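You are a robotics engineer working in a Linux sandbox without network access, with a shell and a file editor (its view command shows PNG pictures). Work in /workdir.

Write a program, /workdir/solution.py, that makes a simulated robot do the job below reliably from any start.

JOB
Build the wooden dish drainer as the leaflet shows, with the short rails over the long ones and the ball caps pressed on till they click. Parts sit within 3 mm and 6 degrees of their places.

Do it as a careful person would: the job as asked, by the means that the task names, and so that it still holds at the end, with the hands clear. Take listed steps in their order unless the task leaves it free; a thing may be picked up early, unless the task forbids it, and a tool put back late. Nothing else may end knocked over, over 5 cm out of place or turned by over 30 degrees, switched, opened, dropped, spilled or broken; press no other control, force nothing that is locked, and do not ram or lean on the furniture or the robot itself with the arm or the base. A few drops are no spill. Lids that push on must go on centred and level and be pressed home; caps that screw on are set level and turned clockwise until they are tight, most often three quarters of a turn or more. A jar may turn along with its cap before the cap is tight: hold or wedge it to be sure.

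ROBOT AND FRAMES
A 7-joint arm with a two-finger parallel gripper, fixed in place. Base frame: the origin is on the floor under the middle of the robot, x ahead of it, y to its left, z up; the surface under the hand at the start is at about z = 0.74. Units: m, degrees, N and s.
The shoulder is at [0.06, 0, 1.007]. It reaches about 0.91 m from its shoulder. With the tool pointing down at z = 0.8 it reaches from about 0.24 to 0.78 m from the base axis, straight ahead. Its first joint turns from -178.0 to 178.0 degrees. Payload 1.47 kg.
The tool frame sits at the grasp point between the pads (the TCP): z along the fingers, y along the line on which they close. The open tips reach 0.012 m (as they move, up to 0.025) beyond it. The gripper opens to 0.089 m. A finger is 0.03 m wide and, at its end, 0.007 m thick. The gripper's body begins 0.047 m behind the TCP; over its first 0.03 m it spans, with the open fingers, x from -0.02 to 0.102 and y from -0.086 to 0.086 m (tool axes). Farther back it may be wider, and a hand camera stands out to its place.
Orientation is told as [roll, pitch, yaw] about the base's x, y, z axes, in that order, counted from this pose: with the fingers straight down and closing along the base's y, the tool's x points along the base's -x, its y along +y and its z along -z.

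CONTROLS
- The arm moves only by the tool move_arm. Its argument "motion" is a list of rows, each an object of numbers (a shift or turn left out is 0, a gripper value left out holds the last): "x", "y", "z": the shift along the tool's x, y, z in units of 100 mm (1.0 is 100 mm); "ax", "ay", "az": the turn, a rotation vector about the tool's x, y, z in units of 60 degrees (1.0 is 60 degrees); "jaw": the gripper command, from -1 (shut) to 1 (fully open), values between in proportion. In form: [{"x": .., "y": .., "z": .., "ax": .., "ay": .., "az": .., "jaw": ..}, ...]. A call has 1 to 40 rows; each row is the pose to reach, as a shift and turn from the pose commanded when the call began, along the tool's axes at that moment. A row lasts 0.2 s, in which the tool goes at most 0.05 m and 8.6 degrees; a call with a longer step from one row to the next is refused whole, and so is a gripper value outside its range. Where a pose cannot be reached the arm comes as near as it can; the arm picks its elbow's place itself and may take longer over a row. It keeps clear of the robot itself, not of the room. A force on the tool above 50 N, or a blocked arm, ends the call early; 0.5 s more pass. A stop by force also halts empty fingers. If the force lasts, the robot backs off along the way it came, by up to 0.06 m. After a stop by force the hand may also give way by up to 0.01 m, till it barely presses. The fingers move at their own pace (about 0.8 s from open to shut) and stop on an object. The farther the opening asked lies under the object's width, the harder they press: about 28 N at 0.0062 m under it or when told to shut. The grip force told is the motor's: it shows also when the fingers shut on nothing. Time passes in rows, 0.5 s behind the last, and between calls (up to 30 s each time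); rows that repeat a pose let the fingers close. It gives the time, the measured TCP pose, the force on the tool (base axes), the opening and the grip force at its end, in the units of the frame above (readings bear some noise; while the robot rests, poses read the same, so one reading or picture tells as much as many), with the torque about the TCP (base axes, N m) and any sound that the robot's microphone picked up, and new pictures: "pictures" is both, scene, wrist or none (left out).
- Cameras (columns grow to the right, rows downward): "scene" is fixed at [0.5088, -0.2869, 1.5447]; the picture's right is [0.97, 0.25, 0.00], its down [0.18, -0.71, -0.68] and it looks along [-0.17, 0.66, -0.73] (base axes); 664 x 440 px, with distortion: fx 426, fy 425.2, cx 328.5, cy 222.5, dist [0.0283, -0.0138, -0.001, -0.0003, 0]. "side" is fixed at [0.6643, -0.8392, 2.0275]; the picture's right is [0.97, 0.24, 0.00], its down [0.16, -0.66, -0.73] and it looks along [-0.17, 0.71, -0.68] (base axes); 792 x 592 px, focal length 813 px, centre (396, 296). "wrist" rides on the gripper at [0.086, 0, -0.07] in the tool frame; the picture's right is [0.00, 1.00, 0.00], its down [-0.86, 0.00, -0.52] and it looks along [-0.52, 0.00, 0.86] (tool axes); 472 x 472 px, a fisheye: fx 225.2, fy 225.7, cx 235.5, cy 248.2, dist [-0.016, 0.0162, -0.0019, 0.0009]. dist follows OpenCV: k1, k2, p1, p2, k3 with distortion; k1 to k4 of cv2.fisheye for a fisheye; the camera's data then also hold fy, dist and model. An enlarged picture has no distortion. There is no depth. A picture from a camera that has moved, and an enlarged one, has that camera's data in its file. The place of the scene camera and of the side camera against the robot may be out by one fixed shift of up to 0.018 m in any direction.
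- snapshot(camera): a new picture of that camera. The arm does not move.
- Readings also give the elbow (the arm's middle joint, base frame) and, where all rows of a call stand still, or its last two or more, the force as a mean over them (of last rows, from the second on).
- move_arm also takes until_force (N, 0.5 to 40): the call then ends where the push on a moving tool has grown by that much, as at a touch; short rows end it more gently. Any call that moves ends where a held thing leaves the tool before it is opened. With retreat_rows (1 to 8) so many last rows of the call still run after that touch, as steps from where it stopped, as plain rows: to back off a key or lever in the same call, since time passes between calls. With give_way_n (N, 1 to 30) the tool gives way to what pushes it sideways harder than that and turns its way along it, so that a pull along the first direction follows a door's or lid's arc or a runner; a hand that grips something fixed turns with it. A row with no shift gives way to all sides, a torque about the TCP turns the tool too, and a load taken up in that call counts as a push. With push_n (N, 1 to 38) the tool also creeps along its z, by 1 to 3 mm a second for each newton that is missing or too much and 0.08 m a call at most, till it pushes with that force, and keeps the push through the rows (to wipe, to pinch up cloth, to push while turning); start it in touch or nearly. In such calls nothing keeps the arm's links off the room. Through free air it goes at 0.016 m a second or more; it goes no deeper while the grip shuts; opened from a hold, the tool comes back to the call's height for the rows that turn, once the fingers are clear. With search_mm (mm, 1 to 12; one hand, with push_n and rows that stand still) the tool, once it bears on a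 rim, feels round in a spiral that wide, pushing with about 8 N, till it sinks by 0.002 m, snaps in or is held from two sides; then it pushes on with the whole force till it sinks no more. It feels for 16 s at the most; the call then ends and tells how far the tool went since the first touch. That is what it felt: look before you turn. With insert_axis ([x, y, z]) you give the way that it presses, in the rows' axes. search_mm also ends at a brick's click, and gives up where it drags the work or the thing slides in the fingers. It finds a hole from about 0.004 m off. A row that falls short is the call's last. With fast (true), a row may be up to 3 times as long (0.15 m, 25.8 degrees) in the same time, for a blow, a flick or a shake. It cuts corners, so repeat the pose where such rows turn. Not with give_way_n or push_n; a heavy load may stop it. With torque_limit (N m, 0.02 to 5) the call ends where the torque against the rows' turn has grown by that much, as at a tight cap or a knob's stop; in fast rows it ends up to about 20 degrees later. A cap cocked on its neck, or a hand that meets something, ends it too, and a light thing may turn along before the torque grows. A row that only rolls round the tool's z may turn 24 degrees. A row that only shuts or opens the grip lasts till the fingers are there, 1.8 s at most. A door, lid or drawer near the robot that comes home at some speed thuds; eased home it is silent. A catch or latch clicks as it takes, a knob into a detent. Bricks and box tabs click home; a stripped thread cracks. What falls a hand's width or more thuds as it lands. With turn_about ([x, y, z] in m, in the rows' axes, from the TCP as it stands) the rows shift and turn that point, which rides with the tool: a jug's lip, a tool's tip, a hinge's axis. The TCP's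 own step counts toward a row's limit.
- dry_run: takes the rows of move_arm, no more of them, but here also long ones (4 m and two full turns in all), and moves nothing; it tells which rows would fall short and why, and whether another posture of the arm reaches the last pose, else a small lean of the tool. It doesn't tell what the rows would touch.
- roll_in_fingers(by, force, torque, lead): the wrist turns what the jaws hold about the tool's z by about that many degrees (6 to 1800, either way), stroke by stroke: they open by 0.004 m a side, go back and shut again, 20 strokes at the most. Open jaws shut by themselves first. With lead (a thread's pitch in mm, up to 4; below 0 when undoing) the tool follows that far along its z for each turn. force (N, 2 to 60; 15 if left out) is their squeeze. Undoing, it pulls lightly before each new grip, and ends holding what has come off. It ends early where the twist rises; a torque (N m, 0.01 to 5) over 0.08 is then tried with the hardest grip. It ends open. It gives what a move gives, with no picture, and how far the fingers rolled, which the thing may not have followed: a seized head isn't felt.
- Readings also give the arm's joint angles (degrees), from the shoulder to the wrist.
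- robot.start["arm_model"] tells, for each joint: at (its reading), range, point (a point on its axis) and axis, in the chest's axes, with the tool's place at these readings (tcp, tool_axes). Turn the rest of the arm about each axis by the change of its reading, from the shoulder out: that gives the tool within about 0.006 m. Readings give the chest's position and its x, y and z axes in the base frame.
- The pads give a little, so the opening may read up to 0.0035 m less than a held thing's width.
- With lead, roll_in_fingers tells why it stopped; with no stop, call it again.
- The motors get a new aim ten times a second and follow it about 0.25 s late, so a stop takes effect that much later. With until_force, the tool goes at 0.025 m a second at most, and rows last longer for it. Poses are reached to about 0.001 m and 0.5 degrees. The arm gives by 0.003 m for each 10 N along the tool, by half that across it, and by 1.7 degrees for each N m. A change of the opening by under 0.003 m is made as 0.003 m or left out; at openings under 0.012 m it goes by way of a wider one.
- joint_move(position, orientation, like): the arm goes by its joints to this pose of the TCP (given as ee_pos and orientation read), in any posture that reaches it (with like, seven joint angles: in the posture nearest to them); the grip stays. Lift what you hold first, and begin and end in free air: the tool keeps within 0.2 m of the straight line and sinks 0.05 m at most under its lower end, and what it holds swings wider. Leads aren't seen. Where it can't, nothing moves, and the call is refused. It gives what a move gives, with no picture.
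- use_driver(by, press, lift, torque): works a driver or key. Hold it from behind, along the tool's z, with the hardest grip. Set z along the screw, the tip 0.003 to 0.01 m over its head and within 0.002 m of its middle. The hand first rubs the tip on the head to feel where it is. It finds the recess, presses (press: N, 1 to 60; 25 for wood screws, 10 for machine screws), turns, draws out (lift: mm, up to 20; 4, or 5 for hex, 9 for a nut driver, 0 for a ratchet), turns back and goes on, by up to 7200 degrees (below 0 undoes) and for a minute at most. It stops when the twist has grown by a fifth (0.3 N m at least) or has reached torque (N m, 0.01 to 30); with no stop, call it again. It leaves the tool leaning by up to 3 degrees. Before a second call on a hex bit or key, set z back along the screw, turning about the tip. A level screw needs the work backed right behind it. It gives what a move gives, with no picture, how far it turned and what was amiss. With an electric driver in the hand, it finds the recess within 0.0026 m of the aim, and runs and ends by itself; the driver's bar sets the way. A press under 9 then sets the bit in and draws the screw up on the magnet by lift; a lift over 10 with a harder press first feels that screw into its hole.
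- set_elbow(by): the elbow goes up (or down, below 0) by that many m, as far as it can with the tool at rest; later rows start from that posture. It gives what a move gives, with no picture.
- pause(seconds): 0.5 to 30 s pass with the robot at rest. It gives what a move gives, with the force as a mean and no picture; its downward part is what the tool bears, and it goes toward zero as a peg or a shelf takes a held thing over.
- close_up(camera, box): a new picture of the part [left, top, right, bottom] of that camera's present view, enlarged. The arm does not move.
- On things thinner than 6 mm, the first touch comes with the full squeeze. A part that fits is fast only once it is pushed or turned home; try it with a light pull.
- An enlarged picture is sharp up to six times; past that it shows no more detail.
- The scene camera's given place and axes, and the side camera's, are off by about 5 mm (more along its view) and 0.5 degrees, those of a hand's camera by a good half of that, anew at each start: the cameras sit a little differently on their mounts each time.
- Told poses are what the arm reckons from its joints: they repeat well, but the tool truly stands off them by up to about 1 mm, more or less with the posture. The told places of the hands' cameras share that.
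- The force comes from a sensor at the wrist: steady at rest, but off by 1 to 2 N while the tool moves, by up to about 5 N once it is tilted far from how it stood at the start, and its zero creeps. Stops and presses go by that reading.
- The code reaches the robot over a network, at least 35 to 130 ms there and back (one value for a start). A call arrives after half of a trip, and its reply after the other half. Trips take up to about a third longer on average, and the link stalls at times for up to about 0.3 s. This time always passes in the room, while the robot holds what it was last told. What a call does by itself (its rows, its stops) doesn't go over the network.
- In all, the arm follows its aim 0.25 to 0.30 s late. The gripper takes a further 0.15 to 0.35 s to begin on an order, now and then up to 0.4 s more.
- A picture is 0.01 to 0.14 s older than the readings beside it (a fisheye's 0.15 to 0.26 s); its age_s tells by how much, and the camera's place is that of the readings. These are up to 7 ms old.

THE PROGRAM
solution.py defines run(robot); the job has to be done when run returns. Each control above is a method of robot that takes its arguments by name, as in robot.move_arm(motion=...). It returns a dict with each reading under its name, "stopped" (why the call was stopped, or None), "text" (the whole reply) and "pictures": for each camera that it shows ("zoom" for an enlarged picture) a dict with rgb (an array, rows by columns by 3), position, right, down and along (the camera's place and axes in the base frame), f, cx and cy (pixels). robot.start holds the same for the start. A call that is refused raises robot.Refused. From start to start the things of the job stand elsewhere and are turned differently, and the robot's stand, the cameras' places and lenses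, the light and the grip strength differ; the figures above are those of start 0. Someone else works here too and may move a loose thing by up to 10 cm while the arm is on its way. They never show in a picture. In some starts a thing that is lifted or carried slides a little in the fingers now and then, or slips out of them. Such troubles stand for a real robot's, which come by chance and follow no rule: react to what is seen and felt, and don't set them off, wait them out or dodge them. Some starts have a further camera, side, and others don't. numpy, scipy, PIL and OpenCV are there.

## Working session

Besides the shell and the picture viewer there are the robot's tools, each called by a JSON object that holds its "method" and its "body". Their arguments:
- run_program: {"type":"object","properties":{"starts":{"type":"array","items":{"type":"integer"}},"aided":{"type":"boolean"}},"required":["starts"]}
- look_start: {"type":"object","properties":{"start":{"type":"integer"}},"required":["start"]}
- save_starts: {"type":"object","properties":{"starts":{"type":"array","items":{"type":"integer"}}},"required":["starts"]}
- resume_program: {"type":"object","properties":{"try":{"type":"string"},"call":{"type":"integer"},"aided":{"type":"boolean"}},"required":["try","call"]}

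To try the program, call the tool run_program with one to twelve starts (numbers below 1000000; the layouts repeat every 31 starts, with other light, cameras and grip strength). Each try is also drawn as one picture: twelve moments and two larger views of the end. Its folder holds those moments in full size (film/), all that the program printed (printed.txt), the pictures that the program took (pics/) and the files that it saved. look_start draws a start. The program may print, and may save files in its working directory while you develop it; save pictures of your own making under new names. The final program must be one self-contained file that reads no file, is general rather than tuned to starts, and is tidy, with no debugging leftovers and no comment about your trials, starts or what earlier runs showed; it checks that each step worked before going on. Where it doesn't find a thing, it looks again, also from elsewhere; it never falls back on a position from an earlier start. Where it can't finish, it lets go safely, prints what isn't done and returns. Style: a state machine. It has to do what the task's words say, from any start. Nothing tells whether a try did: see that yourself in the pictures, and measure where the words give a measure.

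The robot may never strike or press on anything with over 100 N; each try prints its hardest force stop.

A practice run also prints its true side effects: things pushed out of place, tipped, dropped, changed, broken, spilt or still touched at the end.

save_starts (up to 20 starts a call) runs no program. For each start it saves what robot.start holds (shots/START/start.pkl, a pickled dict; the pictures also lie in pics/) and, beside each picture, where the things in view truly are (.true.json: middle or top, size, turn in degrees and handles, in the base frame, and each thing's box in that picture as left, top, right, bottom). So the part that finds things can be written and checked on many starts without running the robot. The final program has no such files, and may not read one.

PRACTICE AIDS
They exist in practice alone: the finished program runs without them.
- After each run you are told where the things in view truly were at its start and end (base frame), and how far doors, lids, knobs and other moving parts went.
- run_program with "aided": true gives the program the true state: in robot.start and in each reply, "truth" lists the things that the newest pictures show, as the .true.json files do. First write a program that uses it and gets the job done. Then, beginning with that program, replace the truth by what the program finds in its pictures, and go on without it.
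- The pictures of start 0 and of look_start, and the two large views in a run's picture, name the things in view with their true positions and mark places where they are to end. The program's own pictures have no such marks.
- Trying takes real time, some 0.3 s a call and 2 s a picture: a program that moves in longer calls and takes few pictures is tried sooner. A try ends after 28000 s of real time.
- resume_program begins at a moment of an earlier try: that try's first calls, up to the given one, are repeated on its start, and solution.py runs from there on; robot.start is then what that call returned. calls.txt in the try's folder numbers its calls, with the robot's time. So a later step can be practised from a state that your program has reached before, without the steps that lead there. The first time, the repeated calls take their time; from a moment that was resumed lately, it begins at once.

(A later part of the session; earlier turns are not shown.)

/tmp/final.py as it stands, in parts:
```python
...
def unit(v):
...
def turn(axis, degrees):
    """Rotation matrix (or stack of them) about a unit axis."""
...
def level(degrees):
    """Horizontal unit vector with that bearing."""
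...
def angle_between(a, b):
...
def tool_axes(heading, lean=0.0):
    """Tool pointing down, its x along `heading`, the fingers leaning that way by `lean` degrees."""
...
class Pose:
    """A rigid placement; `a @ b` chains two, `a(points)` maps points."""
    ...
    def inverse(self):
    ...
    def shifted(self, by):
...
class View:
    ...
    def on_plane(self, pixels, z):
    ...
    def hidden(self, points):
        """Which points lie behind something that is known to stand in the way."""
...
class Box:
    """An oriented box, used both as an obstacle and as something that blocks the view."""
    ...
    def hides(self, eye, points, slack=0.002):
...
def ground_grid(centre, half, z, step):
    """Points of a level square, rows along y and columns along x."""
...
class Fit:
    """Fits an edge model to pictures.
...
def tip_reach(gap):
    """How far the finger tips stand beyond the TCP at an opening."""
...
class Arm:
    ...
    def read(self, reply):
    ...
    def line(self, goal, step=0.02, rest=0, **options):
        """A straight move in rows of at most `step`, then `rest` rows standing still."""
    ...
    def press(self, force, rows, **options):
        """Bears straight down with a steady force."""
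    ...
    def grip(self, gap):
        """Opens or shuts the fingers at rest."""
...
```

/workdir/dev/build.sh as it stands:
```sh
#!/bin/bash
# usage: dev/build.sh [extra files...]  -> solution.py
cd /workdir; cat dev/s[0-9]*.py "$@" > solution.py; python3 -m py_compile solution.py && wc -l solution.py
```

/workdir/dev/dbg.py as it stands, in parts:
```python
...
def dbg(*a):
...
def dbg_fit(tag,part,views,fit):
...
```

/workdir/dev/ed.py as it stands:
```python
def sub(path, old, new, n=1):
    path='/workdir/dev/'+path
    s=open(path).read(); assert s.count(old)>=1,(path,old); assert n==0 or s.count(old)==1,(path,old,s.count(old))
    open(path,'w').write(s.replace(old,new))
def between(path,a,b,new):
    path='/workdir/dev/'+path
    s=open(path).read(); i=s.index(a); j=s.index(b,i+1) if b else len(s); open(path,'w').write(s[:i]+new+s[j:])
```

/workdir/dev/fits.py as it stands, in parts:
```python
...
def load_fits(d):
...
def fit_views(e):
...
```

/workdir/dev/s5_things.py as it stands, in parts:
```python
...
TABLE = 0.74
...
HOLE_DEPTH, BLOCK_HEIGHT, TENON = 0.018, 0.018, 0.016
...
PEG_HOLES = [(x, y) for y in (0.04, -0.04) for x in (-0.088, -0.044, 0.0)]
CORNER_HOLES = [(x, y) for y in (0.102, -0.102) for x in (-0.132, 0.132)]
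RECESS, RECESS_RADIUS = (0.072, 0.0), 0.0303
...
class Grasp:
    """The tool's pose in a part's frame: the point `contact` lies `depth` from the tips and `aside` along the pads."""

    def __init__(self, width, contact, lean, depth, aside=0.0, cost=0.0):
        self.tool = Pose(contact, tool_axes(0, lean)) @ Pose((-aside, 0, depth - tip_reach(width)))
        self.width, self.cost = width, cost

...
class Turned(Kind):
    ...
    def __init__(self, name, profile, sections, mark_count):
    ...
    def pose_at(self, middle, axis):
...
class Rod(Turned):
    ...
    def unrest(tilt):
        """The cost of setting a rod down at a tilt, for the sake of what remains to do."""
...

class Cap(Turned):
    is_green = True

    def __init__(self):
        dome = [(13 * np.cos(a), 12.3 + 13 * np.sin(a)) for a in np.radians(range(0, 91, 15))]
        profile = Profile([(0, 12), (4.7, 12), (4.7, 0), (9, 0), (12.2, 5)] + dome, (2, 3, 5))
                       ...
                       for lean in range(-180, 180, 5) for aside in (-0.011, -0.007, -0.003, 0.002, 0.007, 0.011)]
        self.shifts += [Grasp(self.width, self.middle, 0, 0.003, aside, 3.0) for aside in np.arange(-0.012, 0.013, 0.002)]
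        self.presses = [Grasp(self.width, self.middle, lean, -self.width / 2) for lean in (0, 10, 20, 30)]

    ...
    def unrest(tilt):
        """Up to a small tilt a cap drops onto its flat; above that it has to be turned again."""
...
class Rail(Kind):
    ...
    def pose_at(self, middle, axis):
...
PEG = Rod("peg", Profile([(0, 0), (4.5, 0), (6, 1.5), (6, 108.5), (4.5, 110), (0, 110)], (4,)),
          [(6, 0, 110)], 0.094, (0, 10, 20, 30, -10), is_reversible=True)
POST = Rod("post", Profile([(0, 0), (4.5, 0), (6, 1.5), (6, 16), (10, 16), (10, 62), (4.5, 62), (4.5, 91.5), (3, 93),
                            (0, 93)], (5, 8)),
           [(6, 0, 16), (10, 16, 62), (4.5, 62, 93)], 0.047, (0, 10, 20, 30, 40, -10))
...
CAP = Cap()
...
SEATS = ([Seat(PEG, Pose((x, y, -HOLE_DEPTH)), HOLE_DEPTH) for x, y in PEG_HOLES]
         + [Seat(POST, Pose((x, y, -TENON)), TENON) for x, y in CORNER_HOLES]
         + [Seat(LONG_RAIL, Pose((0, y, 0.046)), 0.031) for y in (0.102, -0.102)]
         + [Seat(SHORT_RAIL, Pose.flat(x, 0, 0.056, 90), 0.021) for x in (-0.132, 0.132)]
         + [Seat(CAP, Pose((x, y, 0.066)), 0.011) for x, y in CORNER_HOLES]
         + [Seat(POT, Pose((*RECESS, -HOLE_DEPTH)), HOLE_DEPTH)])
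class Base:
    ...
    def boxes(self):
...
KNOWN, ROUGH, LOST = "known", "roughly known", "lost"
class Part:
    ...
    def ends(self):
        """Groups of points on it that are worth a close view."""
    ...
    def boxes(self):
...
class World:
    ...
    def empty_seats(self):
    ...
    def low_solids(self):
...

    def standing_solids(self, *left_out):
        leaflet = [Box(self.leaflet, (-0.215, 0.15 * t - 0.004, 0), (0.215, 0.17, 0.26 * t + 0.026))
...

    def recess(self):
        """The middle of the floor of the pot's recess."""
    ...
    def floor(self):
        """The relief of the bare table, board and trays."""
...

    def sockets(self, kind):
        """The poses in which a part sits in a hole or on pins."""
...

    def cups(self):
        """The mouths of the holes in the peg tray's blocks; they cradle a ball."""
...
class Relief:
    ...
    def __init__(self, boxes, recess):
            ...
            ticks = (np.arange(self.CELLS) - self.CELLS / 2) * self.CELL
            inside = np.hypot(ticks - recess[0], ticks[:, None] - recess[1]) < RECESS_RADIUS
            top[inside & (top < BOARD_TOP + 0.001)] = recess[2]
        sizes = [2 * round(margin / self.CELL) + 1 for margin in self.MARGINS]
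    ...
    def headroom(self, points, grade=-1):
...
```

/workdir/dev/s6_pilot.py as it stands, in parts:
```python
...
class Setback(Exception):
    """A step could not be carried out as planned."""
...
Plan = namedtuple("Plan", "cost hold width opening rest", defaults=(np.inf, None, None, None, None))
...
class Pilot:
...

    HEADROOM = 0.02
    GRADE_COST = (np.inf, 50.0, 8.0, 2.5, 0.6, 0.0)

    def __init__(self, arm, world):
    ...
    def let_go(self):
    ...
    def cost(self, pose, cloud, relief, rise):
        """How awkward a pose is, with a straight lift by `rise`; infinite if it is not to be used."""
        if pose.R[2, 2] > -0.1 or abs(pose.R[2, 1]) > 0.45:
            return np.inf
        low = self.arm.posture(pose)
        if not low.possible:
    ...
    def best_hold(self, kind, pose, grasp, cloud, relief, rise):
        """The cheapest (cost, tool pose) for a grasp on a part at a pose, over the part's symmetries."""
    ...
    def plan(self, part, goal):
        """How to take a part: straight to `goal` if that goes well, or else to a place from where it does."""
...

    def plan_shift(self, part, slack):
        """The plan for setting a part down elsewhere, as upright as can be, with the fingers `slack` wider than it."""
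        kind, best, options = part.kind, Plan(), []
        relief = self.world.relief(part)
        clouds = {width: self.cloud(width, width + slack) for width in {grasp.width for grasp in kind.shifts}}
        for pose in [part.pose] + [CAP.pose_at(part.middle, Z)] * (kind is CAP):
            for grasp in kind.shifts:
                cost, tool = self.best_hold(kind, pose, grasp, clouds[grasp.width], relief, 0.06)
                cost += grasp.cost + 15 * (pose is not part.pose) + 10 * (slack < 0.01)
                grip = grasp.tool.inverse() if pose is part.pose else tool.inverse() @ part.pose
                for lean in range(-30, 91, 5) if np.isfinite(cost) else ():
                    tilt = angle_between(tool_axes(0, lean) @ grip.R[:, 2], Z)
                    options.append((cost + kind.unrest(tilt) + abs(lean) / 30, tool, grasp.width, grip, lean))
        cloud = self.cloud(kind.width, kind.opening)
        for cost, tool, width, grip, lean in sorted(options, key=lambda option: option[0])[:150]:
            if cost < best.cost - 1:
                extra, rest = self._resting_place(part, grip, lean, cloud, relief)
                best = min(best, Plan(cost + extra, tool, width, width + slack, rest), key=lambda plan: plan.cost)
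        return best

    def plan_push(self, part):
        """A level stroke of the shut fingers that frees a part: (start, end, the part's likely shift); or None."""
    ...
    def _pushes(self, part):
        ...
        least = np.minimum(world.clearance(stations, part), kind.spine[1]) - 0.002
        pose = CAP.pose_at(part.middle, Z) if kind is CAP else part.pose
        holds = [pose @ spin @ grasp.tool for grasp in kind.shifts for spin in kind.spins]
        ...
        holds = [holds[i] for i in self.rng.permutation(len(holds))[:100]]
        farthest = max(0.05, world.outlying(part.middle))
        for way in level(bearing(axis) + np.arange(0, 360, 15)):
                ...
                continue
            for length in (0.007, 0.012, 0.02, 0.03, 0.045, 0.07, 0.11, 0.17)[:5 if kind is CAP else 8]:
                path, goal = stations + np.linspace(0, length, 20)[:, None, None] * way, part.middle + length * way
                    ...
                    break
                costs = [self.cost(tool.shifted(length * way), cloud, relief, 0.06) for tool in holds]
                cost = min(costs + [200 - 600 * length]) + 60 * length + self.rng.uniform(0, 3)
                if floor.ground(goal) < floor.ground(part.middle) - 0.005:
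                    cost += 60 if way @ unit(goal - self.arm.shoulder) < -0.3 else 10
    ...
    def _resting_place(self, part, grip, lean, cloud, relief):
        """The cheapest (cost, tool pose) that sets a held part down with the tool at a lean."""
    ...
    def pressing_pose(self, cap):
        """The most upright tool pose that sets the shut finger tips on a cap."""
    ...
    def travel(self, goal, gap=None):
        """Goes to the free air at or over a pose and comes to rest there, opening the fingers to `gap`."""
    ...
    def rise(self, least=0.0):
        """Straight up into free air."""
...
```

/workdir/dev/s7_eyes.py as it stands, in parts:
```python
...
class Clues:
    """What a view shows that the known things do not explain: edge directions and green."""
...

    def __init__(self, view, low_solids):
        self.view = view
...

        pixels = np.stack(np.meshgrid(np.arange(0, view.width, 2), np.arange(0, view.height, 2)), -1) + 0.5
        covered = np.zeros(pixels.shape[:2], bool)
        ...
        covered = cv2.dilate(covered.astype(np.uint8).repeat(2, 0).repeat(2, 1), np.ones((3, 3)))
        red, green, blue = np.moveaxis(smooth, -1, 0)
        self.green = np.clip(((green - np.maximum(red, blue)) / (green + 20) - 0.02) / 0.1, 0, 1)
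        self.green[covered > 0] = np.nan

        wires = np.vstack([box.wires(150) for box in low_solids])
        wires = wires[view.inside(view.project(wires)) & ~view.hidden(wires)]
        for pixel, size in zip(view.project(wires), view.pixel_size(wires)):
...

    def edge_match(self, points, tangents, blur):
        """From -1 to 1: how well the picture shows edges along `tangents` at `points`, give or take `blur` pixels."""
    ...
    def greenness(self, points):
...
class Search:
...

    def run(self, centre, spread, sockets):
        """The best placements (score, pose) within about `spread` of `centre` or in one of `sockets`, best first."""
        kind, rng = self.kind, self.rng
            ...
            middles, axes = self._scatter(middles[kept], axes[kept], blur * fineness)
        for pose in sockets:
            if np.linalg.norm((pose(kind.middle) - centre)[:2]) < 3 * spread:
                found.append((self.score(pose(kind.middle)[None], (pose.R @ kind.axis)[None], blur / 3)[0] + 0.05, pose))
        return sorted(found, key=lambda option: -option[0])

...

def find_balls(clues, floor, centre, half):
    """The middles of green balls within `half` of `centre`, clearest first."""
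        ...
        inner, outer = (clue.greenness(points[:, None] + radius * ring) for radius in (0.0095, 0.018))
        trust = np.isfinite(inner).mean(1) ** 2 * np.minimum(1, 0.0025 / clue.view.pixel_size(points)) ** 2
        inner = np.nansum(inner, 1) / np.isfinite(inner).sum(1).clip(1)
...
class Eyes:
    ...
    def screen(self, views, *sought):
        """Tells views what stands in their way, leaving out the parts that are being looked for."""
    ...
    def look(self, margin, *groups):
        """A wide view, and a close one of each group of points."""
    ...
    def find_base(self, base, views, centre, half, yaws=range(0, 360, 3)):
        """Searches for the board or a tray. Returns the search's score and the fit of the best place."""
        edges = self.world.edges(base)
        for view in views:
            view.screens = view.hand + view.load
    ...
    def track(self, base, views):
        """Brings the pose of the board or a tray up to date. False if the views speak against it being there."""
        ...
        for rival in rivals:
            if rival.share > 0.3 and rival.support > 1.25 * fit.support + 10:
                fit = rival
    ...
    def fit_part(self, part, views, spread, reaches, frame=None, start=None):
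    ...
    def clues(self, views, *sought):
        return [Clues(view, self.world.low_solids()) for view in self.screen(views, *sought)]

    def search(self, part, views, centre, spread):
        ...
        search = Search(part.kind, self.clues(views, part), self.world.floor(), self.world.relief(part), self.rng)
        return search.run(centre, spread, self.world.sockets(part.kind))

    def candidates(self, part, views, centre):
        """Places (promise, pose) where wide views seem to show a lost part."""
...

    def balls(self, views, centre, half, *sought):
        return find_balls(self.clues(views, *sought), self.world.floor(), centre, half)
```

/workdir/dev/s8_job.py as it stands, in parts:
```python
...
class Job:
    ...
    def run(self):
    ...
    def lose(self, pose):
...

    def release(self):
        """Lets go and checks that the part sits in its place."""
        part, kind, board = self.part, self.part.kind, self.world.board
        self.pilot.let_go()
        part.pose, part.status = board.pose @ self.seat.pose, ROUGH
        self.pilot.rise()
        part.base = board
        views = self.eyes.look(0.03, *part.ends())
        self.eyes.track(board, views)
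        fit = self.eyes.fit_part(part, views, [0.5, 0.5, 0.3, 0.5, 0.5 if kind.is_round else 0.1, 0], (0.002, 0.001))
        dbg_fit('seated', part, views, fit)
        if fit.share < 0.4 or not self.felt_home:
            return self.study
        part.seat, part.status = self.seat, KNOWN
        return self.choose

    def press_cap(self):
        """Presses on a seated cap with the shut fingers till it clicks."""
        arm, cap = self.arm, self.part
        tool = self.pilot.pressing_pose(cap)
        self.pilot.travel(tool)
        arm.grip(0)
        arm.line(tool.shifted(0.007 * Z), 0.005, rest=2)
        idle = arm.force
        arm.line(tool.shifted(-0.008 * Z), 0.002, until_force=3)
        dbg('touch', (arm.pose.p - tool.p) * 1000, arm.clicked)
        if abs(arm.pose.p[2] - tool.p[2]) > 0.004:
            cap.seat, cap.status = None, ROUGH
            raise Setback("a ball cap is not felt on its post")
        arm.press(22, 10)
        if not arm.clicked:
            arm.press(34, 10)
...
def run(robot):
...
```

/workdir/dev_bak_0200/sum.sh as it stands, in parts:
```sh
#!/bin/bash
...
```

```bash
cd /workdir && cat > /tmp/edit9.py <<'E'
exec(open('/workdir/dev/ed.py').read())
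# Clues: green is masked only by green or printed things
sub('s7_eyes.py','def __init__(self, view, low_solids):','def __init__(self, view, low_solids, decoys):')
between('s7_eyes.py','        pixels = np.stack(np.meshgrid(np.arange(0, view.width, 2)','        wires = np.vstack','''        red, green, blue = np.moveaxis(smooth, -1, 0)
        self.green = np.clip(((green - np.maximum(red, blue)) / (green + 20) - 0.02) / 0.1, 0, 1)
        self.green[self._cover(decoys) > 0] = np.nan

        covered = self._cover(view.screens[len(low_solids):])
''')
sub('s7_eyes.py','''    def edge_match(self''','''    def _cover(self, boxes):
        """The pixels that show any of some boxes."""
        view = self.view
        pixels = np.stack(np.meshgrid(np.arange(0, view.width, 2), np.arange(0, view.height, 2)), -1) + 0.5
        ground = view.on_plane(pixels, TABLE)
        covered = np.any([box.hides(view.eye, ground) for box in boxes], 0)
        return cv2.dilate(covered.astype(np.uint8).repeat(2, 0).repeat(2, 1), np.ones((3, 3)))

    def edge_match(self''')
between('s7_eyes.py','def find_balls(','        trust = np.isfinite(inner)','''def find_balls(clues, points):
    """Those of some points that are the middles of green balls, clearest first."""
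    points = points[np.any([np.nan_to_num(clue.greenness(points)) > 0.4 for clue in clues], 0)]
    total, weight, found = np.zeros(len(points)), 0.0, []
    for clue in clues if len(points) else ():
        sight = unit(points - clue.view.eye)
        across = unit(np.cross(sight, X))
        ring = level(np.arange(0, 360, 36.0))[:, :2] @ np.stack([across, np.cross(sight, across)], 1)
        inner, outer = (clue.greenness(points[:, None] + radius * ring) for radius in (0.0095, 0.018))
        inner[clue.view.hidden(points[:, None] + 0.0095 * (ring - sight[:, None]))] = np.nan
''')
between('s7_eyes.py','    def balls(self',None,'''    def balls(self, views, centre, half, *sought):
        """The middles of the ball caps that lie, or sit on a post, within `half` of `centre`."""
        points = ground_grid(centre, half, 0.0, 0.003).reshape(-1, 3)
        points[:, 2] = self.world.floor().ground(points) + CAP.width / 2
        perched = [pose(CAP.middle) for pose in self.world.sockets(CAP, centre, half)]
        return find_balls(self.clues(views, *sought), np.vstack([points] + perched))
''')
sub('s7_eyes.py','''        return [Clues(view, self.world.low_solids()) for view in self.screen(views, *sought)]''',
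'''        low, decoys = self.world.low_solids(), self.world.decoys(*sought)
        return [Clues(view, low, decoys + view.hand) for view in self.screen(views, *sought)]''')
sub('s7_eyes.py','search.run(centre, spread, self.world.sockets(part.kind))','search.run(centre, spread)')
sub('s7_eyes.py','''    def run(self, centre, spread, sockets):
        """The best placements (score, pose) within about `spread` of `centre` or in one of `sockets`, best first."""''',
'''    def run(self, centre, spread):
        """The best placements (score, pose) within about `spread` of `centre`, best first."""''')
between('s7_eyes.py','        for pose in sockets:','        return sorted(found','')
between('s7_eyes.py','    def candidates(','    def balls(self','''    def socketed(self, part, views, centre, radius):
        """How well views show a part in each socket within `radius` of `centre`: (share, pose)."""
        spread = [0.5, 0.5, 0.3, 0.5, 0.5 if part.kind.is_round else 0.1, 0]
        return [(self.fit_part(part, views, spread, (0.002, 0.001), start=pose).share, pose)
                for pose in self.world.sockets(part.kind, centre, radius)]

    def candidates(self, part, views, centre):
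        """Places (promise, pose) where wide views seem to show a lost part."""
        kind = part.kind
        if kind is CAP:
            balls = self.balls(views, centre, 0.4, part)
            return [(-np.linalg.norm(ball - centre), CAP.pose_at(ball, Z)) for ball in balls]
        spread = [3, 3, 3, 3, 3, 0 if kind.is_round else 2]
        return ([(score + 0.3 * self.fit_part(part, views, spread, (0.003, 0.0015), start=pose).share, pose)
                 for score, pose in self.search(part, views, centre, 0.07) if score > 0.3]
                + [option for option in self.socketed(part, views, centre, 0.08) if option[0] > 0.4])

    def measure(self, part, views):
        """The pose of a roughly known part, which may stand or lie in any way; None if it is not there."""
        kind = part.kind
        searched = [view for view in views if (view.model is None) == (kind is CAP)]
        found = self.search(part, searched, part.middle, 0.004 if kind is CAP else 0.02)
        swing = 8 if kind is CAP else 3
        spread = [3, 3, 3, swing, swing, 0 if kind.is_round else 2]
        fits = [(score, self.fit_part(part, views, spread, (0.003, 0.0015, 0.001)[kind is CAP:],
                                      pose @ Pose(kind.middle), pose)) for score, pose in found[:4]]
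        score, fit = max(fits, key=lambda option: option[0] + 0.5 * option[1].share)
        dbg('measure', score, [(round(float(s), 2), round(angle_between(p.R[:, 2], Z))) for s, p in found[:7]], fit.doubt)
        dbg_fit('study', part, views[1::2] if kind.is_round else views[::3], fit)
        for share, pose in self.socketed(part, views, part.middle, 0.015):
            dbg('socket', share)
            if share > max(0.35, 0.9 * fit.share):
                return pose
        if score < 0.3 or fit.share < 0.3:
            return None
        middle, axis = fit.pose(kind.middle), fit.pose.R @ kind.axis
        axis = -axis if kind.is_reversible and axis[2] < 0 else axis
        is_upright = kind.is_round and angle_between(axis, Z) < (8 if kind is CAP else 2)
        return kind.pose_at(middle, Z if is_upright else axis)

''')
sub('s7_eyes.py','''        edges = self.world.edges(base)
        sought = [part''','''        views = [view for view in views if np.linalg.norm((view.eye - base.pose.p)[:2]) < 0.33]
        if not views:
            return True
        edges = self.world.edges(base)
        sought = [part''')
sub('s7_eyes.py','if rival.share > 0.3 and rival.support > 1.25 * fit.support + 10:','if rival.share > 0.3 and rival.support > max(50, 1.25 * fit.support + 10):')
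# world
between('s5_things.py','    def standing_solids(','    def recess(self):','''    def leaflet_solids(self):
        return [Box(self.leaflet, (-0.215, 0.15 * t - 0.004, 0), (0.215, 0.17, 0.26 * t + 0.026))
                for t in np.arange(0, 1, 0.1) if self.leaflet]

    def solids(self, *left_out):
        parts = [box for part in self.parts if part not in left_out for box in part.boxes()]
        return self.low_solids() + self.leaflet_solids() + parts

    def decoys(self, *left_out):
        """The known things that show green."""
        parts = [part for part in self.parts if part.kind.is_green and part not in left_out]
        return self.leaflet_solids() + [box for part in parts for box in part.boxes()]

''')
between('s5_things.py','    def sockets(self, kind):','    def cups(self):','''    def sockets(self, kind, centre, radius):
        """The poses, within `radius` of `centre`, in which a part would sit in a hole or on pins."""
        poses = [self.board.pose @ seat.pose for seat in self.empty_seats() if seat.kind is kind]
        if kind in (PEG, POST):
            mouths = np.vstack([self.cups(), self.board.pose([(x, y, 0) for x, y in PEG_HOLES + CORNER_HOLES])])
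            poses = [Pose(mouth - (HOLE_DEPTH if kind is PEG else TENON) * Z) for mouth in mouths]
            poses = [pose for pose in poses if all(np.linalg.norm(part.pose.p - pose.p) > 0.005 or part.status != KNOWN
                                                   for part in self.parts)]
        return [pose for pose in poses if np.linalg.norm((pose(kind.middle) - centre)[:2]) < radius]

''')
# job
between('s8_job.py','    def release(self):','        arm.press(22, 10)','''    def release(self):
        """Lets go and checks that the part sits in its place. A cap is checked by touch, as it is pressed."""
        part, board = self.part, self.world.board
        self.pilot.let_go()
        part.pose, part.status = board.pose @ self.seat.pose, ROUGH
        self.pilot.rise()
        part.base = board
        if part.kind is not CAP:
            views = self.eyes.look(0.03, *part.ends())
            self.eyes.track(board, views)
            shares = [share for share, _ in self.eyes.socketed(part, views, part.middle, 0.005)]
            dbg('seated', part.kind.name, *shares)
            if max(shares, default=0) < 0.38 or not self.felt_home:
                return self.study
        part.seat, part.status = self.seat, KNOWN
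        return self.choose

    def press_cap(self):
        """Presses on a seated cap with the shut fingers till it clicks."""
        arm, cap = self.arm, self.part
        tool = self.pilot.pressing_pose(cap)
        self.pilot.travel(tool)
        arm.grip(0)
        arm.line(tool.shifted(0.011 * Z), 0.005, rest=2)
        idle = arm.force
        arm.line(tool.shifted(-0.008 * Z), 0.002, until_force=3)
        dbg('touch', (arm.pose.p - tool.p) * 1000, arm.clicked)
        if arm.pose.p[2] < tool.p[2] - 0.005:
            self.lose(cap.pose)
            raise Setback("a ball cap is not felt on its post")
''')
E
python3 /tmp/edit9.py; grep -n "standing_solids" dev/s*.py; dev/build.sh dev/dbg.py; cat > dev/t16.py <<'E'
exec(open('/workdir/dev/st.py').read())
np.set_printoptions(suppress=True,precision=2)
K={s.kind.name:s.kind for s in SEATS}
for d in sys.argv[1:]:
    try: w,pl,sts=world_at(d)
    except Exception as e: print(d,e); continue
    for e in load_fits('/workdir/runs/'+d):
        if e['tag']!='study' or e['kind'] not in ('long rail','short rail','ball cap'): continue
        kind=K[e['kind']]
        try: vs=fit_views(e)
        except Exception as x: continue
        mid=Pose(*e['prior'])(kind.middle); out=[]
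        for s in SEATS:
            if s.kind is kind and np.linalg.norm((w.board.pose@s.pose)(kind.middle)[:2]-mid[:2])<.25:
                f=Fit(kind.edges,w.board.pose@s.pose,vs,[.5,.5,.3,.5,.5 if kind.is_round else .1,0],(.002,.001))
                if f.in_sight>30: out.append((round(np.linalg.norm((w.board.pose@s.pose)(kind.middle)-mid)*1000),round(f.share,2)))
        if out: print(d,e['n'],e['kind'],out)
E
cd /tmp; python3 /workdir/dev/t16.py 018_start62 018_start73 018_start71 019_start72 2>&1 | awk '{k=$1; c[k]++; if (c[k]<9) print}'
```

```text
2154 solution.py
018_start62 43 long rail [(243, np.float64(0.68)), (186, np.float64(0.1))]
018_start62 47 long rail [(204, np.float64(0.84)), (0, np.float64(0.34))]
018_start62 48 long rail [(204, np.float64(0.78)), (52, np.float64(0.56))]
018_start62 49 long rail [(192, np.float64(0.84)), (36, np.float64(0.53))]
018_start62 50 long rail [(225, np.float64(0.84)), (31, np.float64(0.48))]
018_start62 51 long rail [(200, np.float64(0.59))]
018_start62 52 long rail [(216, np.float64(0.67)), (51, np.float64(0.5))]
018_start62 53 long rail [(205, np.float64(0.9)), (49, np.float64(0.61))]
018_start73 44 long rail [(204, np.float64(0.92)), (0, np.float64(0.67))]
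018_start73 45 long rail [(136, np.float64(0.71))]
018_start73 47 long rail [(130, np.float64(0.82))]
018_start73 48 long rail [(50, np.float64(0.68))]
018_start73 49 long rail [(253, np.float64(0.61))]
018_start73 50 long rail [(108, np.float64(0.72))]
018_start73 52 long rail [(216, np.float64(0.96)), (40, np.float64(0.76))]
018_start73 53 long rail [(50, np.float64(0.64))]
018_start71 40 long rail [(204, np.float64(0.14))]
018_start71 53 short rail [(205, np.float64(0.85))]
018_start71 55 short rail [(228, np.float64(0.87)), (237, np.float64(0.14))]
018_start71 56 short rail [(206, np.float64(0.92)), (59, np.float64(0.12))]
018_start71 57 short rail [(72, np.float64(0.09))]
018_start71 58 short rail [(121, np.float64(0.86)), (155, np.float64(0.15))]
019_start72 29 short rail [(1, np.float64(0.06))]
019_start72 38 ball cap [(0, np.float64(0.11)), (204, np.float64(0.13))]
```

```bash
cd /workdir && sed -n '205,222p' runs/019_start72/debug.txt | cut -c1-190; grep "^board" runs/019_start72/debug.txt | awk -F'[][]' '{split($2,a," "); if (a[1]^2+a[2]^2>2) print NR,$0}'
```

```text
stayed short rail [0.5495 0.2695 0.8693] [-0.08 -0.26  0.1   0.03 -0.03 -0.09] 131 0.5038
   pic 27 tilt 0.2 TRUE-est [ 0.5 -0.5 -0.3] tilt 0 yaw -8.0
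== insert short rail 818.8 [ 23.4  21.1   6.3 102.3  -3.2  56.6  38.8]
in stopped in row 10: the force o [0.8813 0.3118 0.102 ] [0.11 0.14 0.96]
== release short rail 826.1 [ 23.6  25.1   6.  105.1  -3.8  50.   39.3]
board [0.2178 0.3024 0.    ] -0.0984 211 0.5927
seated short rail [0.5497 0.2701 0.8199] [-0.22  1.11 -0.05 -0.1  -0.01  0.  ] 75 0.3606
   pic 28 tilt 0.1 TRUE-est [ 0.3 -1.1  0.1] tilt 0 yaw -8.0
== study short rail 829.7 [ 23.4  20.6   6.3 101.7  -3.   57.8  38.8]
board [-0.3161 -0.0709  0.    ] 0.0771 510 0.4393
measure 0.3304 [(0.33, 0), (0.33, 0), (0.33, 0), (0.31, 0), (0.31, 0), (0.31, 0), (0.31, 0)] [0.06 0.03 0.04 0.25 0.03 0.02]
study short rail [0.5496 0.2697 0.8196] [-0.    0.33 -0.44  0.2   0.04  0.28] 377 0.6061
   pic 29 tilt 0.2 TRUE-est [ 0.4 -0.6  0.4] tilt 0 yaw -8.0
== choose short rail 841.2 [ 47.5  17.1   7.4 104.6 -26.3  75.5 132. ]
   state at call 439 seated 13
== approach short rail 841.2 [ 47.5  17.1   7.4 104.6 -26.3  75.5 132. ]
hold 1.6347 [ 53.3    0.68   0.78   0.    -0.   115.58] 0.042
approach short rail [0.4941 0.5364 0.762 ] [ 0.03 -0.2   0.    0.    0.    0.09] 208 0.7761
23 board [ 1.96 -0.07  0.  ] 0.0769 39 0.4286
24 board [-1.44  0.39  0.  ] -0.2003 104 0.3366
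50 board [-1.1139 -1.0497  0.    ] -0.0221 78 0.4062
```

View /workdir/runs/019_start72/f029.jpg

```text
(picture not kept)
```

```bash
cd /workdir && cat > /tmp/edit10.py <<'E'
exec(open('/workdir/dev/ed.py').read())
sub('s7_eyes.py','''        spread = [0.5, 0.5, 0.3, 0.5, 0.5 if part.kind.is_round else 0.1, 0]
        return [(self.fit_part(part, views, spread, (0.002, 0.001), start=pose).share, pose)
''','''        spread, reaches = [0.5, 0.5, 0.3, 0.5, 0.5 if part.kind.is_round else 0.1, 0], (0.002, 0.001)
        if part.kind is CAP:
            spread, reaches = [0.7, 0.7, 5, 2, 2, 0], (0.006, 0.003, 0.001)
        return [(self.fit_part(part, views, spread, reaches, start=pose).share, pose)
''')
sub('s7_eyes.py','if option[0] > 0.4])','if option[0] > 0.3])')
sub('s7_eyes.py','share > max(0.35, 0.9 * fit.share)','share > max(0.28, 0.85 * fit.share)')
sub('s8_job.py','max(shares, default=0) < 0.38','max(shares, default=0) < 0.35')
E
python3 /tmp/edit10.py; dev/build.sh dev/dbg.py dev/r_state.py; sed -n 1,75p runs/019_start72/debug.txt | grep -E "^(PUSH|shift|study|   pic|hold|== (push|pick|set))" | cut -c1-150
```

```text
2166 solution.py
== push post 378.8 [ -10.1   15.6   19.8  117.3  -23.1   40.2 -119.4]
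PUSH [0.6701 0.0786 0.7498] [ -2.28 -44.94   0.  ] [ 12.59   0.64   0.78  12.23 -21.14  74.51]
study post [0.6515 0.0214 0.7499] [-1.35 -0.02 -0.    0.82  1.11  0.  ] 309 0.5754
   pic 1 tilt 90.0 TRUE-est [-0.4 -0.   0.1] tilt 90 yaw -40.0
== push post 412.8 [ 9.4 25.6 -3.1 97.1  0.  48.2  8.8]
PUSH [0.6814 0.057  0.7499] [ 29.61 167.4    0.  ] [ -0.32   0.59   0.77  -0.55  -4.21 -99.71]
study post [0.6704 0.1747 0.75  ] [-1.17  0.46  0.62  0.97 -1.27  0.  ] 339 0.5594
   pic 2 tilt 90.3 TRUE-est [ 0.3 -0.   0.3] tilt 90 yaw 175.0
== push post 471.2 [ 21.9  54.7   9.7  51.  -11.8  80.8 -29.9]
PUSH [0.6747 0.221  0.7497] [ 2.79 29.87  0.  ] [13.66  0.63  0.77 -0.56 -0.08 71.01]
study post [0.6739 0.2049 0.7499] [-0.62  0.57 -0.64 -0.11 -2.68  0.  ] 286 0.5144
   pic 3 tilt 90.1 TRUE-est [ 0.1 -0.1  0.2] tilt 90 yaw 174.0
shift 108.5679 [25.21  0.69  0.77 -0.1   0.06 58.67] 0.027
   pic 4 tilt 90.1 TRUE-est [ 0.5 -0.   0.2] tilt 90 yaw 174.0
== pick post 533.8 [ 16.4  55.4  16.3  58.7 -14.5  67.8 -52.3]
== set_down post 541.6 [ 16.4  56.   16.1  59.9 -14.6  66.  -52.1]
study post [0.5642 0.0839 0.774 ] [-0.67  0.22 -0.01 -0.12  0.82  0.  ] 393 0.5901
   pic 5 tilt 90.0 TRUE-est [ 0.6 -0.6  0. ] tilt 90 yaw 30.0
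shift 10.0133 [  3.36   0.54   0.79  53.64  26.89 116.63] 0.038
   pic 6 tilt 90.0 TRUE-est [ 0.9 -0.1  0. ] tilt 90 yaw 30.0
== pick post 587.1 [ -24.5   57.6   17.1   66.3   28.4  100.1 -135.5]
== set_down post 594.3 [ -24.9   57.5   17.7   66.6   27.9   99.9 -135.5]
study post [0.5872 0.0442 0.7643] [-0.27  0.94  0.52  0.16 -0.82  0.  ] 593 0.7267
   pic 7 tilt 0.2 TRUE-est [ 0.8 -0.1 -0.8] tilt 0 yaw -71.0
hold 0.3019 [  4.78   0.53   0.82   0.    -0.   -34.78] 0.038
   pic 8 tilt 0.0 TRUE-est [ 0.5 -0.1 -0.8] tilt 0 yaw -71.0
== pick post 631.1 [ 21.7  15.8 -18.4 109.    5.9  56.3  30.6]
```

{"method": "resume_program", "body": {"try": "018_start71", "call": 737, "aided": true}}

```text
start 71: the program ran to its end; ended at 2402 s after 229 calls; force stops 0; side effects: none; picture: runs/020_start71/film.png
truly, at the start (base frame, m): drilled drainer board middle [0.32, 0.48, 0.752], turned -51.0 degrees; plate peg middle [0.499, 0.293, 0.807], turned -45.0 degrees; plate peg middle [0.548, 0.244, 0.807], turned -45.0 degrees; plate peg middle [0.598, 0.194, 0.807], turned -45.0 degrees; plate peg middle [0.541, 0.336, 0.807], turned -45.0 degrees; plate peg middle [0.59, 0.286, 0.807], turned -45.0 degrees; plate peg middle [0.64, 0.237, 0.807], turned -45.0 degrees; corner post middle [0.586, 0.404, 0.8], turned -45.0 degrees; corner post middle [0.627, 0.363, 0.8], turned -45.0 degrees; corner post middle [0.668, 0.322, 0.8], turned -45.0 degrees; corner post middle [0.709, 0.281, 0.8], turned -45.0 degrees; long rail middle [0.051, 0.762, 0.767], turned 42.0 degrees; short rail middle [0.088, 0.721, 0.767], turned 42.0 degrees; long rail middle [0.125, 0.679, 0.767], turned 42.0 degrees; short rail middle [0.162, 0.637, 0.767], turned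 42.0 degrees; cutlery pot middle [0.528, 0.181, 0.807], turned 105.0 degrees
truly, at the end (base frame, m): drilled drainer board middle [0.32, 0.48, 0.752], turned -51.0 degrees; plate peg middle [0.295, 0.574, 0.801], turned -6.0 degrees; plate peg middle [0.351, 0.506, 0.801], turned -6.0 degrees; plate peg middle [0.261, 0.489, 0.801], turned 39.0 degrees; plate peg middle [0.323, 0.539, 0.801], turned 24.0 degrees; plate peg middle [0.233, 0.523, 0.801], turned -49.0 degrees; plate peg middle [0.289, 0.455, 0.801], turned 41.0 degrees; corner post middle [0.315, 0.647, 0.794], turned 58.0 degrees; corner post middle [0.483, 0.443, 0.794], turned 24.0 degrees; corner post middle [0.157, 0.518, 0.794], turned 39.0 degrees; corner post middle [0.325, 0.314, 0.794], turned 39.0 degrees; long rail middle [0.147, 0.672, 0.773], turned 60.0 degrees; short rail middle [0.086, 0.711, 0.767], turned 35.0 degrees; long rail middle [0.399, 0.545, 0.815], turned 130.0 degrees; short rail middle [0.163, 0.635, 0.767], turned 42.0 degrees; cutlery pot middle [0.528, 0.181, 0.807], turned 105.0 degrees
Not done: 2 x ball cap, 1 x cutlery pot still to be fitted (a ball cap cannot be brought into a good hold).
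```

```bash
cd /workdir && dev/sum.sh 020 | head -30; grep -E "PUSH|pushed|^ball|^study" runs/020_start71/debug.txt | head -24 | cut -c1-140
```

```text
## 020_start71 0 clicks; cpu 452.4314 calls 966; Not done: 2 x ball cap, 1 x cutlery pot still to be fitted (a ball cap cannot be brought into a good hold). 
   min final share  
PUSH [0.3709 0.4297 0.758 ] [-1.55 -6.83  0.  ] [55.33  0.56  0.79  0.48 -5.07 21.92]
   pushed None [-0.6743  0.449   0.4297] [-0.4  0.  -0.2]
ball [0.3507 0.4203 0.759 ] 0.7041
ball [0.3477 0.4203 0.759 ] 0.7191
ball [0.3477 0.4233 0.759 ] 0.6751
study ball cap [0.3503 0.4316 0.7554] [ 0.28 -0.02 -0.46  0.54  1.41  0.  ] 107 0.4777
PUSH [0.346  0.4203 0.7592] [ 2.88 -6.38  0.  ] [ 58.36   0.53   0.79  -0.4    3.39 145.91]
   pushed None [0.06 0.34 1.43] [0.4 1.2 1.8]
ball [0.349  0.4202 0.759 ] 0.5992
ball [0.346  0.4232 0.759 ] 0.7642
ball [0.346  0.4232 0.759 ] 0.7112
study ball cap [0.3424 0.4228 0.7484] [ 0.07 -0.45  0.41 -3.27 -3.6   0.  ] 102 0.6538
PUSH [0.3466 0.4222 0.7603] [23.97 18.04  0.  ] [  57.4     0.48    0.79    5.42   16.3  -110.43]
   pushed stopped in row 8: the force on the tool changed by as much as was asked; the commanded pose now lies on the row's line, as far alo
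ball [0.3479 0.4229 0.759 ] 0.7642
ball [0.3479 0.4229 0.759 ] 0.4695
ball [0.3479 0.4199 0.759 ] 0.7818
study ball cap [0.3403 0.4165 0.7509] [-0.25 -0.21  0.37 -6.78 -4.22  0.  ] 86 0.4674
PUSH [0.3469 0.4223 0.76  ] [  5.32 -10.76   0.  ] [59.15  0.53  0.8  19.42  1.74 57.15]
   pushed None [0.77 0.57 2.27] [0.4 2.8 1.6]
ball [0.35   0.4211 0.759 ] 0.6397
ball [0.347  0.4211 0.759 ] 0.8
ball [0.347  0.4211 0.759 ] 0.7191
study ball cap [0.3425 0.4222 0.748 ] [-0.06 -0.34 -0.05  2.3  -0.91  0.  ] 86 0.6143
```

View /workdir/runs/020_start71/film.png

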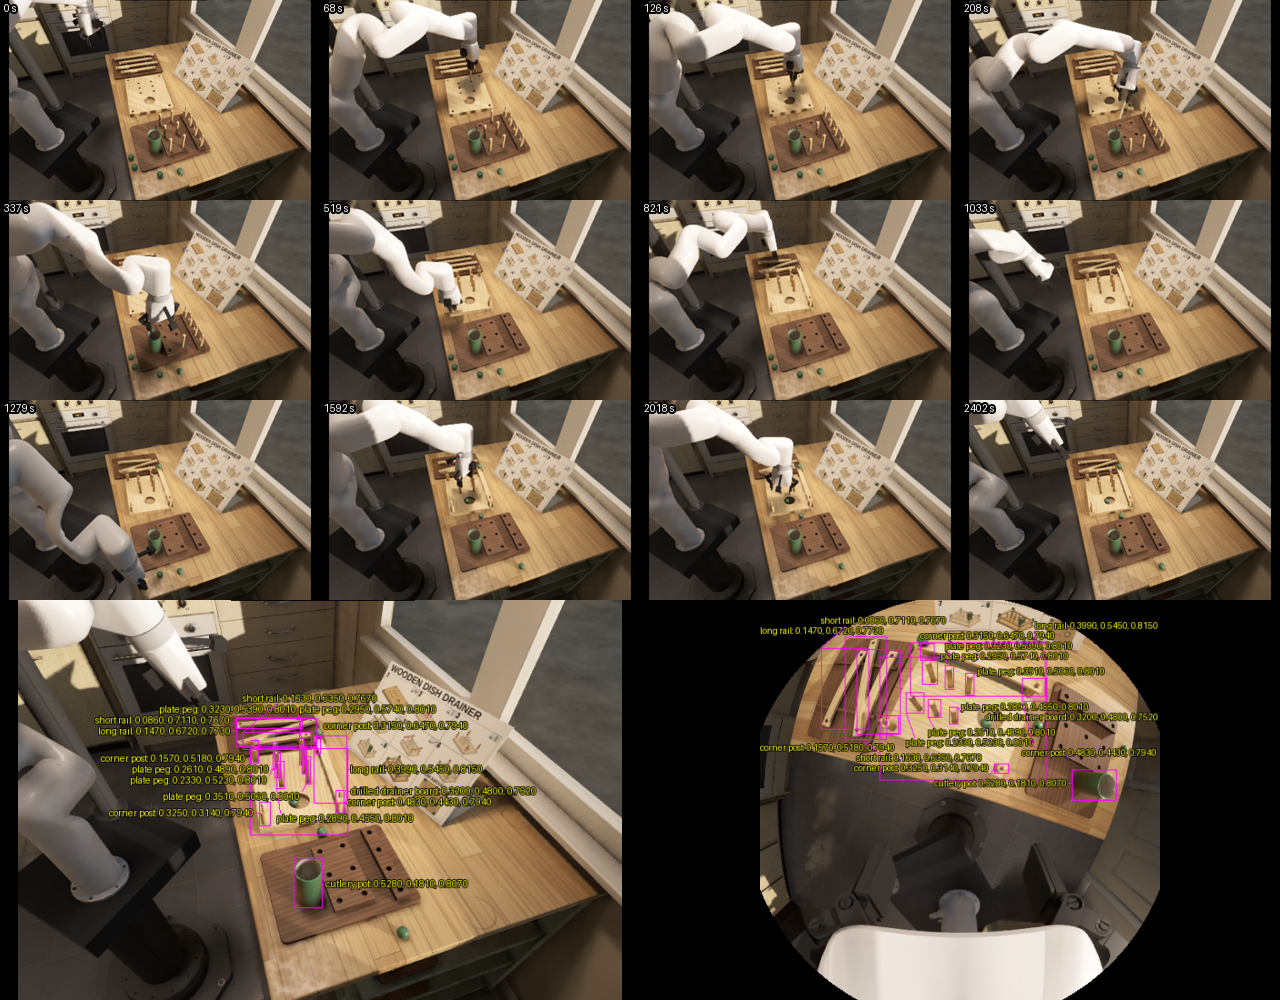

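```bash
cd /workdir && for f in runs/0*/debug.txt; do awk -v f=$f '/^== /{st=$2" "$3" "$4; t=$0} /^INJECT/{inj=1} /!!.*left the tool/{print f, st, "|", substr($0,1,90)}' $f; done | sed 's/runs\///; s/\/debug.txt//' | cut -c1-170; echo; for d in runs/01[0-9]_*; do [ -f $d/debug.txt ] && echo -n "$(basename $d):$(grep -c '^== pick' $d/debug.txt) "; done
```

```text
011_start0 pick 400.3 [ |    !! call 255 move_arm stopped in row 5: the held thing left the tool; the commanded pose
011_start4 carry 434.9 [ |    !! call 278 move_arm stopped in row 7: the held thing left the tool; the commanded pose
013_start0 carry peg 180.8 |    !! call 99 move_arm stopped in row 9: the held thing left the tool; the commanded pose 
017_start33 carry peg 190.7 |    !! call 103 move_arm stopped in row 9: the held thing left the tool; the commanded pose
017_start37 carry peg 96.9 |    !! call 44 move_arm stopped in row 11: the held thing left the tool; the commanded pose
017_start38 carry ball cap |    !! call 422 move_arm stopped in row 18: the held thing left the tool; the commanded pos
018_start63 carry peg 381.4 |    !! call 197 move_arm stopped in row 21: the held thing left the tool; the commanded pos
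018_start63 carry peg 536.6 |    !! call 263 move_arm stopped in row 15: the held thing left the tool; the commanded pos
018_start71 carry long rail |    !! call 287 move_arm stopped in row 8: the held thing left the tool; the commanded pose
018_start71 pick short rail |    !! call 410 move_arm stopped in row 5: the held thing left the tool; the commanded pose

010_start1:0 011_start0:13 011_start2:15 011_start3:15 011_start4:14 011_start5:14 011_start6:15 012_start1:15 012_start10:15 012_start11:15 012_start31:15 012_start35:15 012_start7:15 012_start8:15 012_start9:13 013_start0:5 013_start1:16 013_start10:17 013_start3:17 014_start1:16 014_start10:18 014_start3:15 014_start31:16 015_start10:8 016_start10:3 017_start33:21 017_start35:19 017_start36:20 017_start37:21 017_start38:22 017_start39:20 018_start62:18 018_start63:32 018_start65:8 018_start71:25 018_start72:9 018_start73:14 019_start72:11 
```

```bash
cd /workdir && cat > /tmp/edit11.py <<'E'
exec(open('/workdir/dev/ed.py').read())
sub('s5_things.py','''    def __init__(self, width, contact, lean, depth, aside=0.0, cost=0.0):
        self.tool = Pose(contact, tool_axes(0, lean)) @ Pose((-aside, 0, depth - tip_reach(width)))
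''','''    def __init__(self, width, contact, lean, depth, aside=0.0, cost=0.0, cant=0.0):
        self.tool = Pose(contact, tool_axes(0, lean) @ turn(X, cant)) @ Pose((-aside, 0, depth - tip_reach(width)))
''')
between('s5_things.py','        self.shifts += [Grasp(self.width, self.middle, 0, 0.003','        self.presses','''        self.scoops = [Grasp(self.width, self.middle, lean, 0.003, aside, 20 + abs(aside) * 400, cant)
                       for lean in range(-30, 41, 10) for aside in np.linspace(-0.012, 0.012, 7)
                       for cant in (0, 12, -12, 24, -24)]
''')
sub('s5_things.py','''class Cap(Turned):
    is_green = True
''','''class Cap(Turned):
    """A ball with a flat and a hole. Its `scoops` take it from above in a tight place, however it is turned."""

    is_green = True
''')
sub('s5_things.py','< RECESS_RADIUS\n            top[','< RECESS_RADIUS + 0.001\n            top[')
sub('s6_pilot.py','''        if pose.R[2, 2] > -0.1 or abs(pose.R[2, 1]) > 0.45:
            return np.inf
''','''        if pose.R[2, 2] > -0.1 or abs(pose.R[2, 1]) > 0.45 or relief.headroom(pose(cloud), 0) < 0:
            return np.inf
''')
between('s6_pilot.py','    def plan_shift(','    def plan_push(','''    def plan_shift(self, part, slack):
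        """The plan for setting a part down elsewhere, as upright as can be, with the fingers `slack` wider than it."""
        kind, best, options = part.kind, Plan(), []
        relief, narrow = self.world.relief(part), slack < 0.01
        clouds = {width: self.cloud(width, width + slack) for width in {grasp.width for grasp in kind.shifts}}
        for pose, grasps in [(part.pose, kind.shifts), (CAP.pose_at(part.middle, Z), CAP.scoops)][:1 + (kind is CAP)]:
            for grasp in grasps:
                cost, tool = self.best_hold(kind, pose, grasp, clouds[grasp.width], relief, 0.06)
                if np.isfinite(cost):
                    grip = grasp.tool.inverse() if pose is part.pose else tool.inverse() @ part.pose
                    tilts = angle_between(tool_axes(0, self.LEANS) @ grip.R[:, 2], Z)
                    options += [(cost + grasp.cost + 10 * narrow + kind.unrest(tilt) + abs(lean) / 30,
                                 tool, grasp.width, grip, lean) for lean, tilt in zip(self.LEANS, tilts)]
        cloud = self.cloud(kind.width, kind.opening)
        for cost, tool, width, grip, lean in sorted(options, key=lambda option: option[0])[:150]:
            if cost < best.cost - 1:
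                extra, rest = self._resting_place(part, grip, lean, cloud, relief)
                best = min(best, Plan(cost + extra, tool, width, width + slack, rest), key=lambda plan: plan.cost)
        return best

''')
sub('s6_pilot.py','    HEADROOM = 0.02\n','    HEADROOM = 0.02\n    LEANS = np.arange(-30, 91, 5)\n')
between('s6_pilot.py','        pose = CAP.pose_at(part.middle, Z) if kind is CAP','        farthest =','''        pose, grasps = (CAP.pose_at(part.middle, Z), CAP.scoops) if kind is CAP else (part.pose, kind.shifts)
        holds = [pose @ spin @ grasp.tool for grasp in grasps for spin in kind.spins if grasp.width == kind.width]
        holds = [tool for tool in holds if tool.R[2, 2] < -0.7 and abs(tool.R[2, 1]) < 0.45]
        holds = [holds[i] for i in self.rng.permutation(len(holds))[:600]]
        hands = np.reshape([tool(cloud) for tool in holds], (-1, len(cloud), 3))
''')
sub('s6_pilot.py','''                costs = [self.cost(tool.shifted(length * way), cloud, relief, 0.06) for tool in holds]
                cost = min(costs + [200 - 600 * length]) + 60 * length + self.rng.uniform(0, 3)
''','''                free = np.flatnonzero(np.all(hands[..., 2] > relief.ground(hands + length * way) + 0.001, 1))
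                costs = [self.cost(holds[i].shifted(length * way), cloud, relief, 0.06) for i in free[:20]]
                cost = min(costs + [200 - 600 * length]) + 60 / (1 + len(free)) + 60 * length + self.rng.uniform(0, 3)
''')
sub('s6_pilot.py','for length in (0.007, 0.012, 0.02, 0.03, 0.045, 0.07, 0.11, 0.17)[:5 if kind is CAP else 8]:','for length in (0.012, 0.02, 0.03, 0.045, 0.07, 0.11, 0.17)[:5 if kind is CAP else 7]:')
E
python3 /tmp/edit11.py; cat > dev/t14.py <<'E'
exec(open('/workdir/dev/st.py').read())
np.set_printoptions(suppress=True)
w,pl,sts=world_at('018_start71'); part=nearest(w,(.373,.431))
P=[(72+d*np.cos(a),d*np.sin(a),-5) for d in (8,17) for a in np.radians(range(0,360,45))]+[(x,y,13) for x,y in ((-44,0),(-22,40),(-66,70),(30,80),(0,102),(60,95),(110,60),(125,0),(-115,0),(-110,80),(20,-20),(-66,-40))]
for x,y,z in P[int(sys.argv[1])::2]:
    part.pose=CAP.pose_at(w.board.pose(np.array([x,y,z])/1000),unit(np.array([.1,.05,-1]))); print((round(x),round(y)),tryplan(w,pl,part),flush=True)
E
cd /tmp; (python3 /workdir/dev/t14.py 0 > o0.txt & python3 /workdir/dev/t14.py 1 > o1.txt; wait); cat o0.txt o1.txt
```

```text
(80, 0) plan 162 op 0.031 3s
(72, 8) plan inf op None 3s push (array([-11., -17.,   0.]), array([ 53.96,   0.56,   0.79,  -1.56,  -5.53, -87.39])) 2s
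(64, 0) plan 169 op 0.031 4s
(72, -8) plan inf op None 3s push (array([11., -4.,  0.]), array([ 58.51,   0.51,   0.79,   0.04,   5.25, -76.95])) 1s
(89, 0) plan 170 op 0.031 3s
(72, 17) plan inf op None 3s push (array([-15., -13.,   0.]), array([  52.27,    0.57,    0.79,   -6.47,  -12.29, -100.71])) 5s
(55, 0) plan 168 op 0.031 3s
(72, -17) plan inf op None 3s push (array([22., 20.,  0.]), array([  54.91,    0.49,    0.79,   -1.44,   11.03, -103.34])) 3s
(-44, 0) plan 82 op 0.044 2s
(-66, 70) plan inf op None 3s push None 22s
(0, 102) plan inf op None 3s push None 34s
(110, 60) plan inf op None 3s push (array([  9., -18.,   0.]), array([  52.81,    0.58,    0.8 ,  -13.6 ,  -15.56, -116.25])) 25s
(-115, 0) plan inf op None 3s push None 29s
(20, -20) plan 77 op 0.044 2s
(78, 6) plan 153 op 0.031 3s
(66, 6) plan inf op None 3s push (array([ -1., -20.,   0.]), array([  56.48,    0.56,    0.79,    1.27,   -0.09, -149.91])) 2s
(66, -6) plan inf op None 3s push (array([18.,  9.,  0.]), array([  55.63,    0.49,    0.79,    2.22,    3.78, -119.06])) 2s
(78, -6) plan 172 op 0.031 3s
(84, 12) plan inf op None 3s push (array([-9., -8.,  0.]), array([  52.91,    0.56,    0.79,    0.14,   -4.52, -101.35])) 4s
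(60, 12) plan inf op None 3s push (array([ 13., -15.,   0.]), array([ 58.52,   0.54,   0.79,  -2.65,  -0.23, -16.96])) 3s
(60, -12) plan inf op None 3s push (array([ 7., 10.,  0.]), array([ 56.12,   0.49,   0.79,   2.54,   4.87, -89.55])) 1s
(84, -12) plan inf op None 3s push (array([9., 8., 0.]), array([  53.07,    0.48,    0.79,   -2.33,    5.4 , -101.5 ])) 6s
(-22, 40) plan inf op None 3s push None 21s
(30, 80) plan inf op None 3s push (array([ 4., 11.,  0.]), array([ 55.09,   0.58,   0.8 ,  -9.34, -19.  , -73.52])) 34s
(60, 95) plan inf op None 3s push None 36s
(125, 0) plan inf op None 3s push (array([ 8., -9.,  0.]), array([  53.13,    0.52,    0.79,  -10.13,    7.24, -101.57])) 52s
(-110, 80) plan inf op None 3s push None 22s
(-66, -40) plan inf op None 3s push None 13s
```

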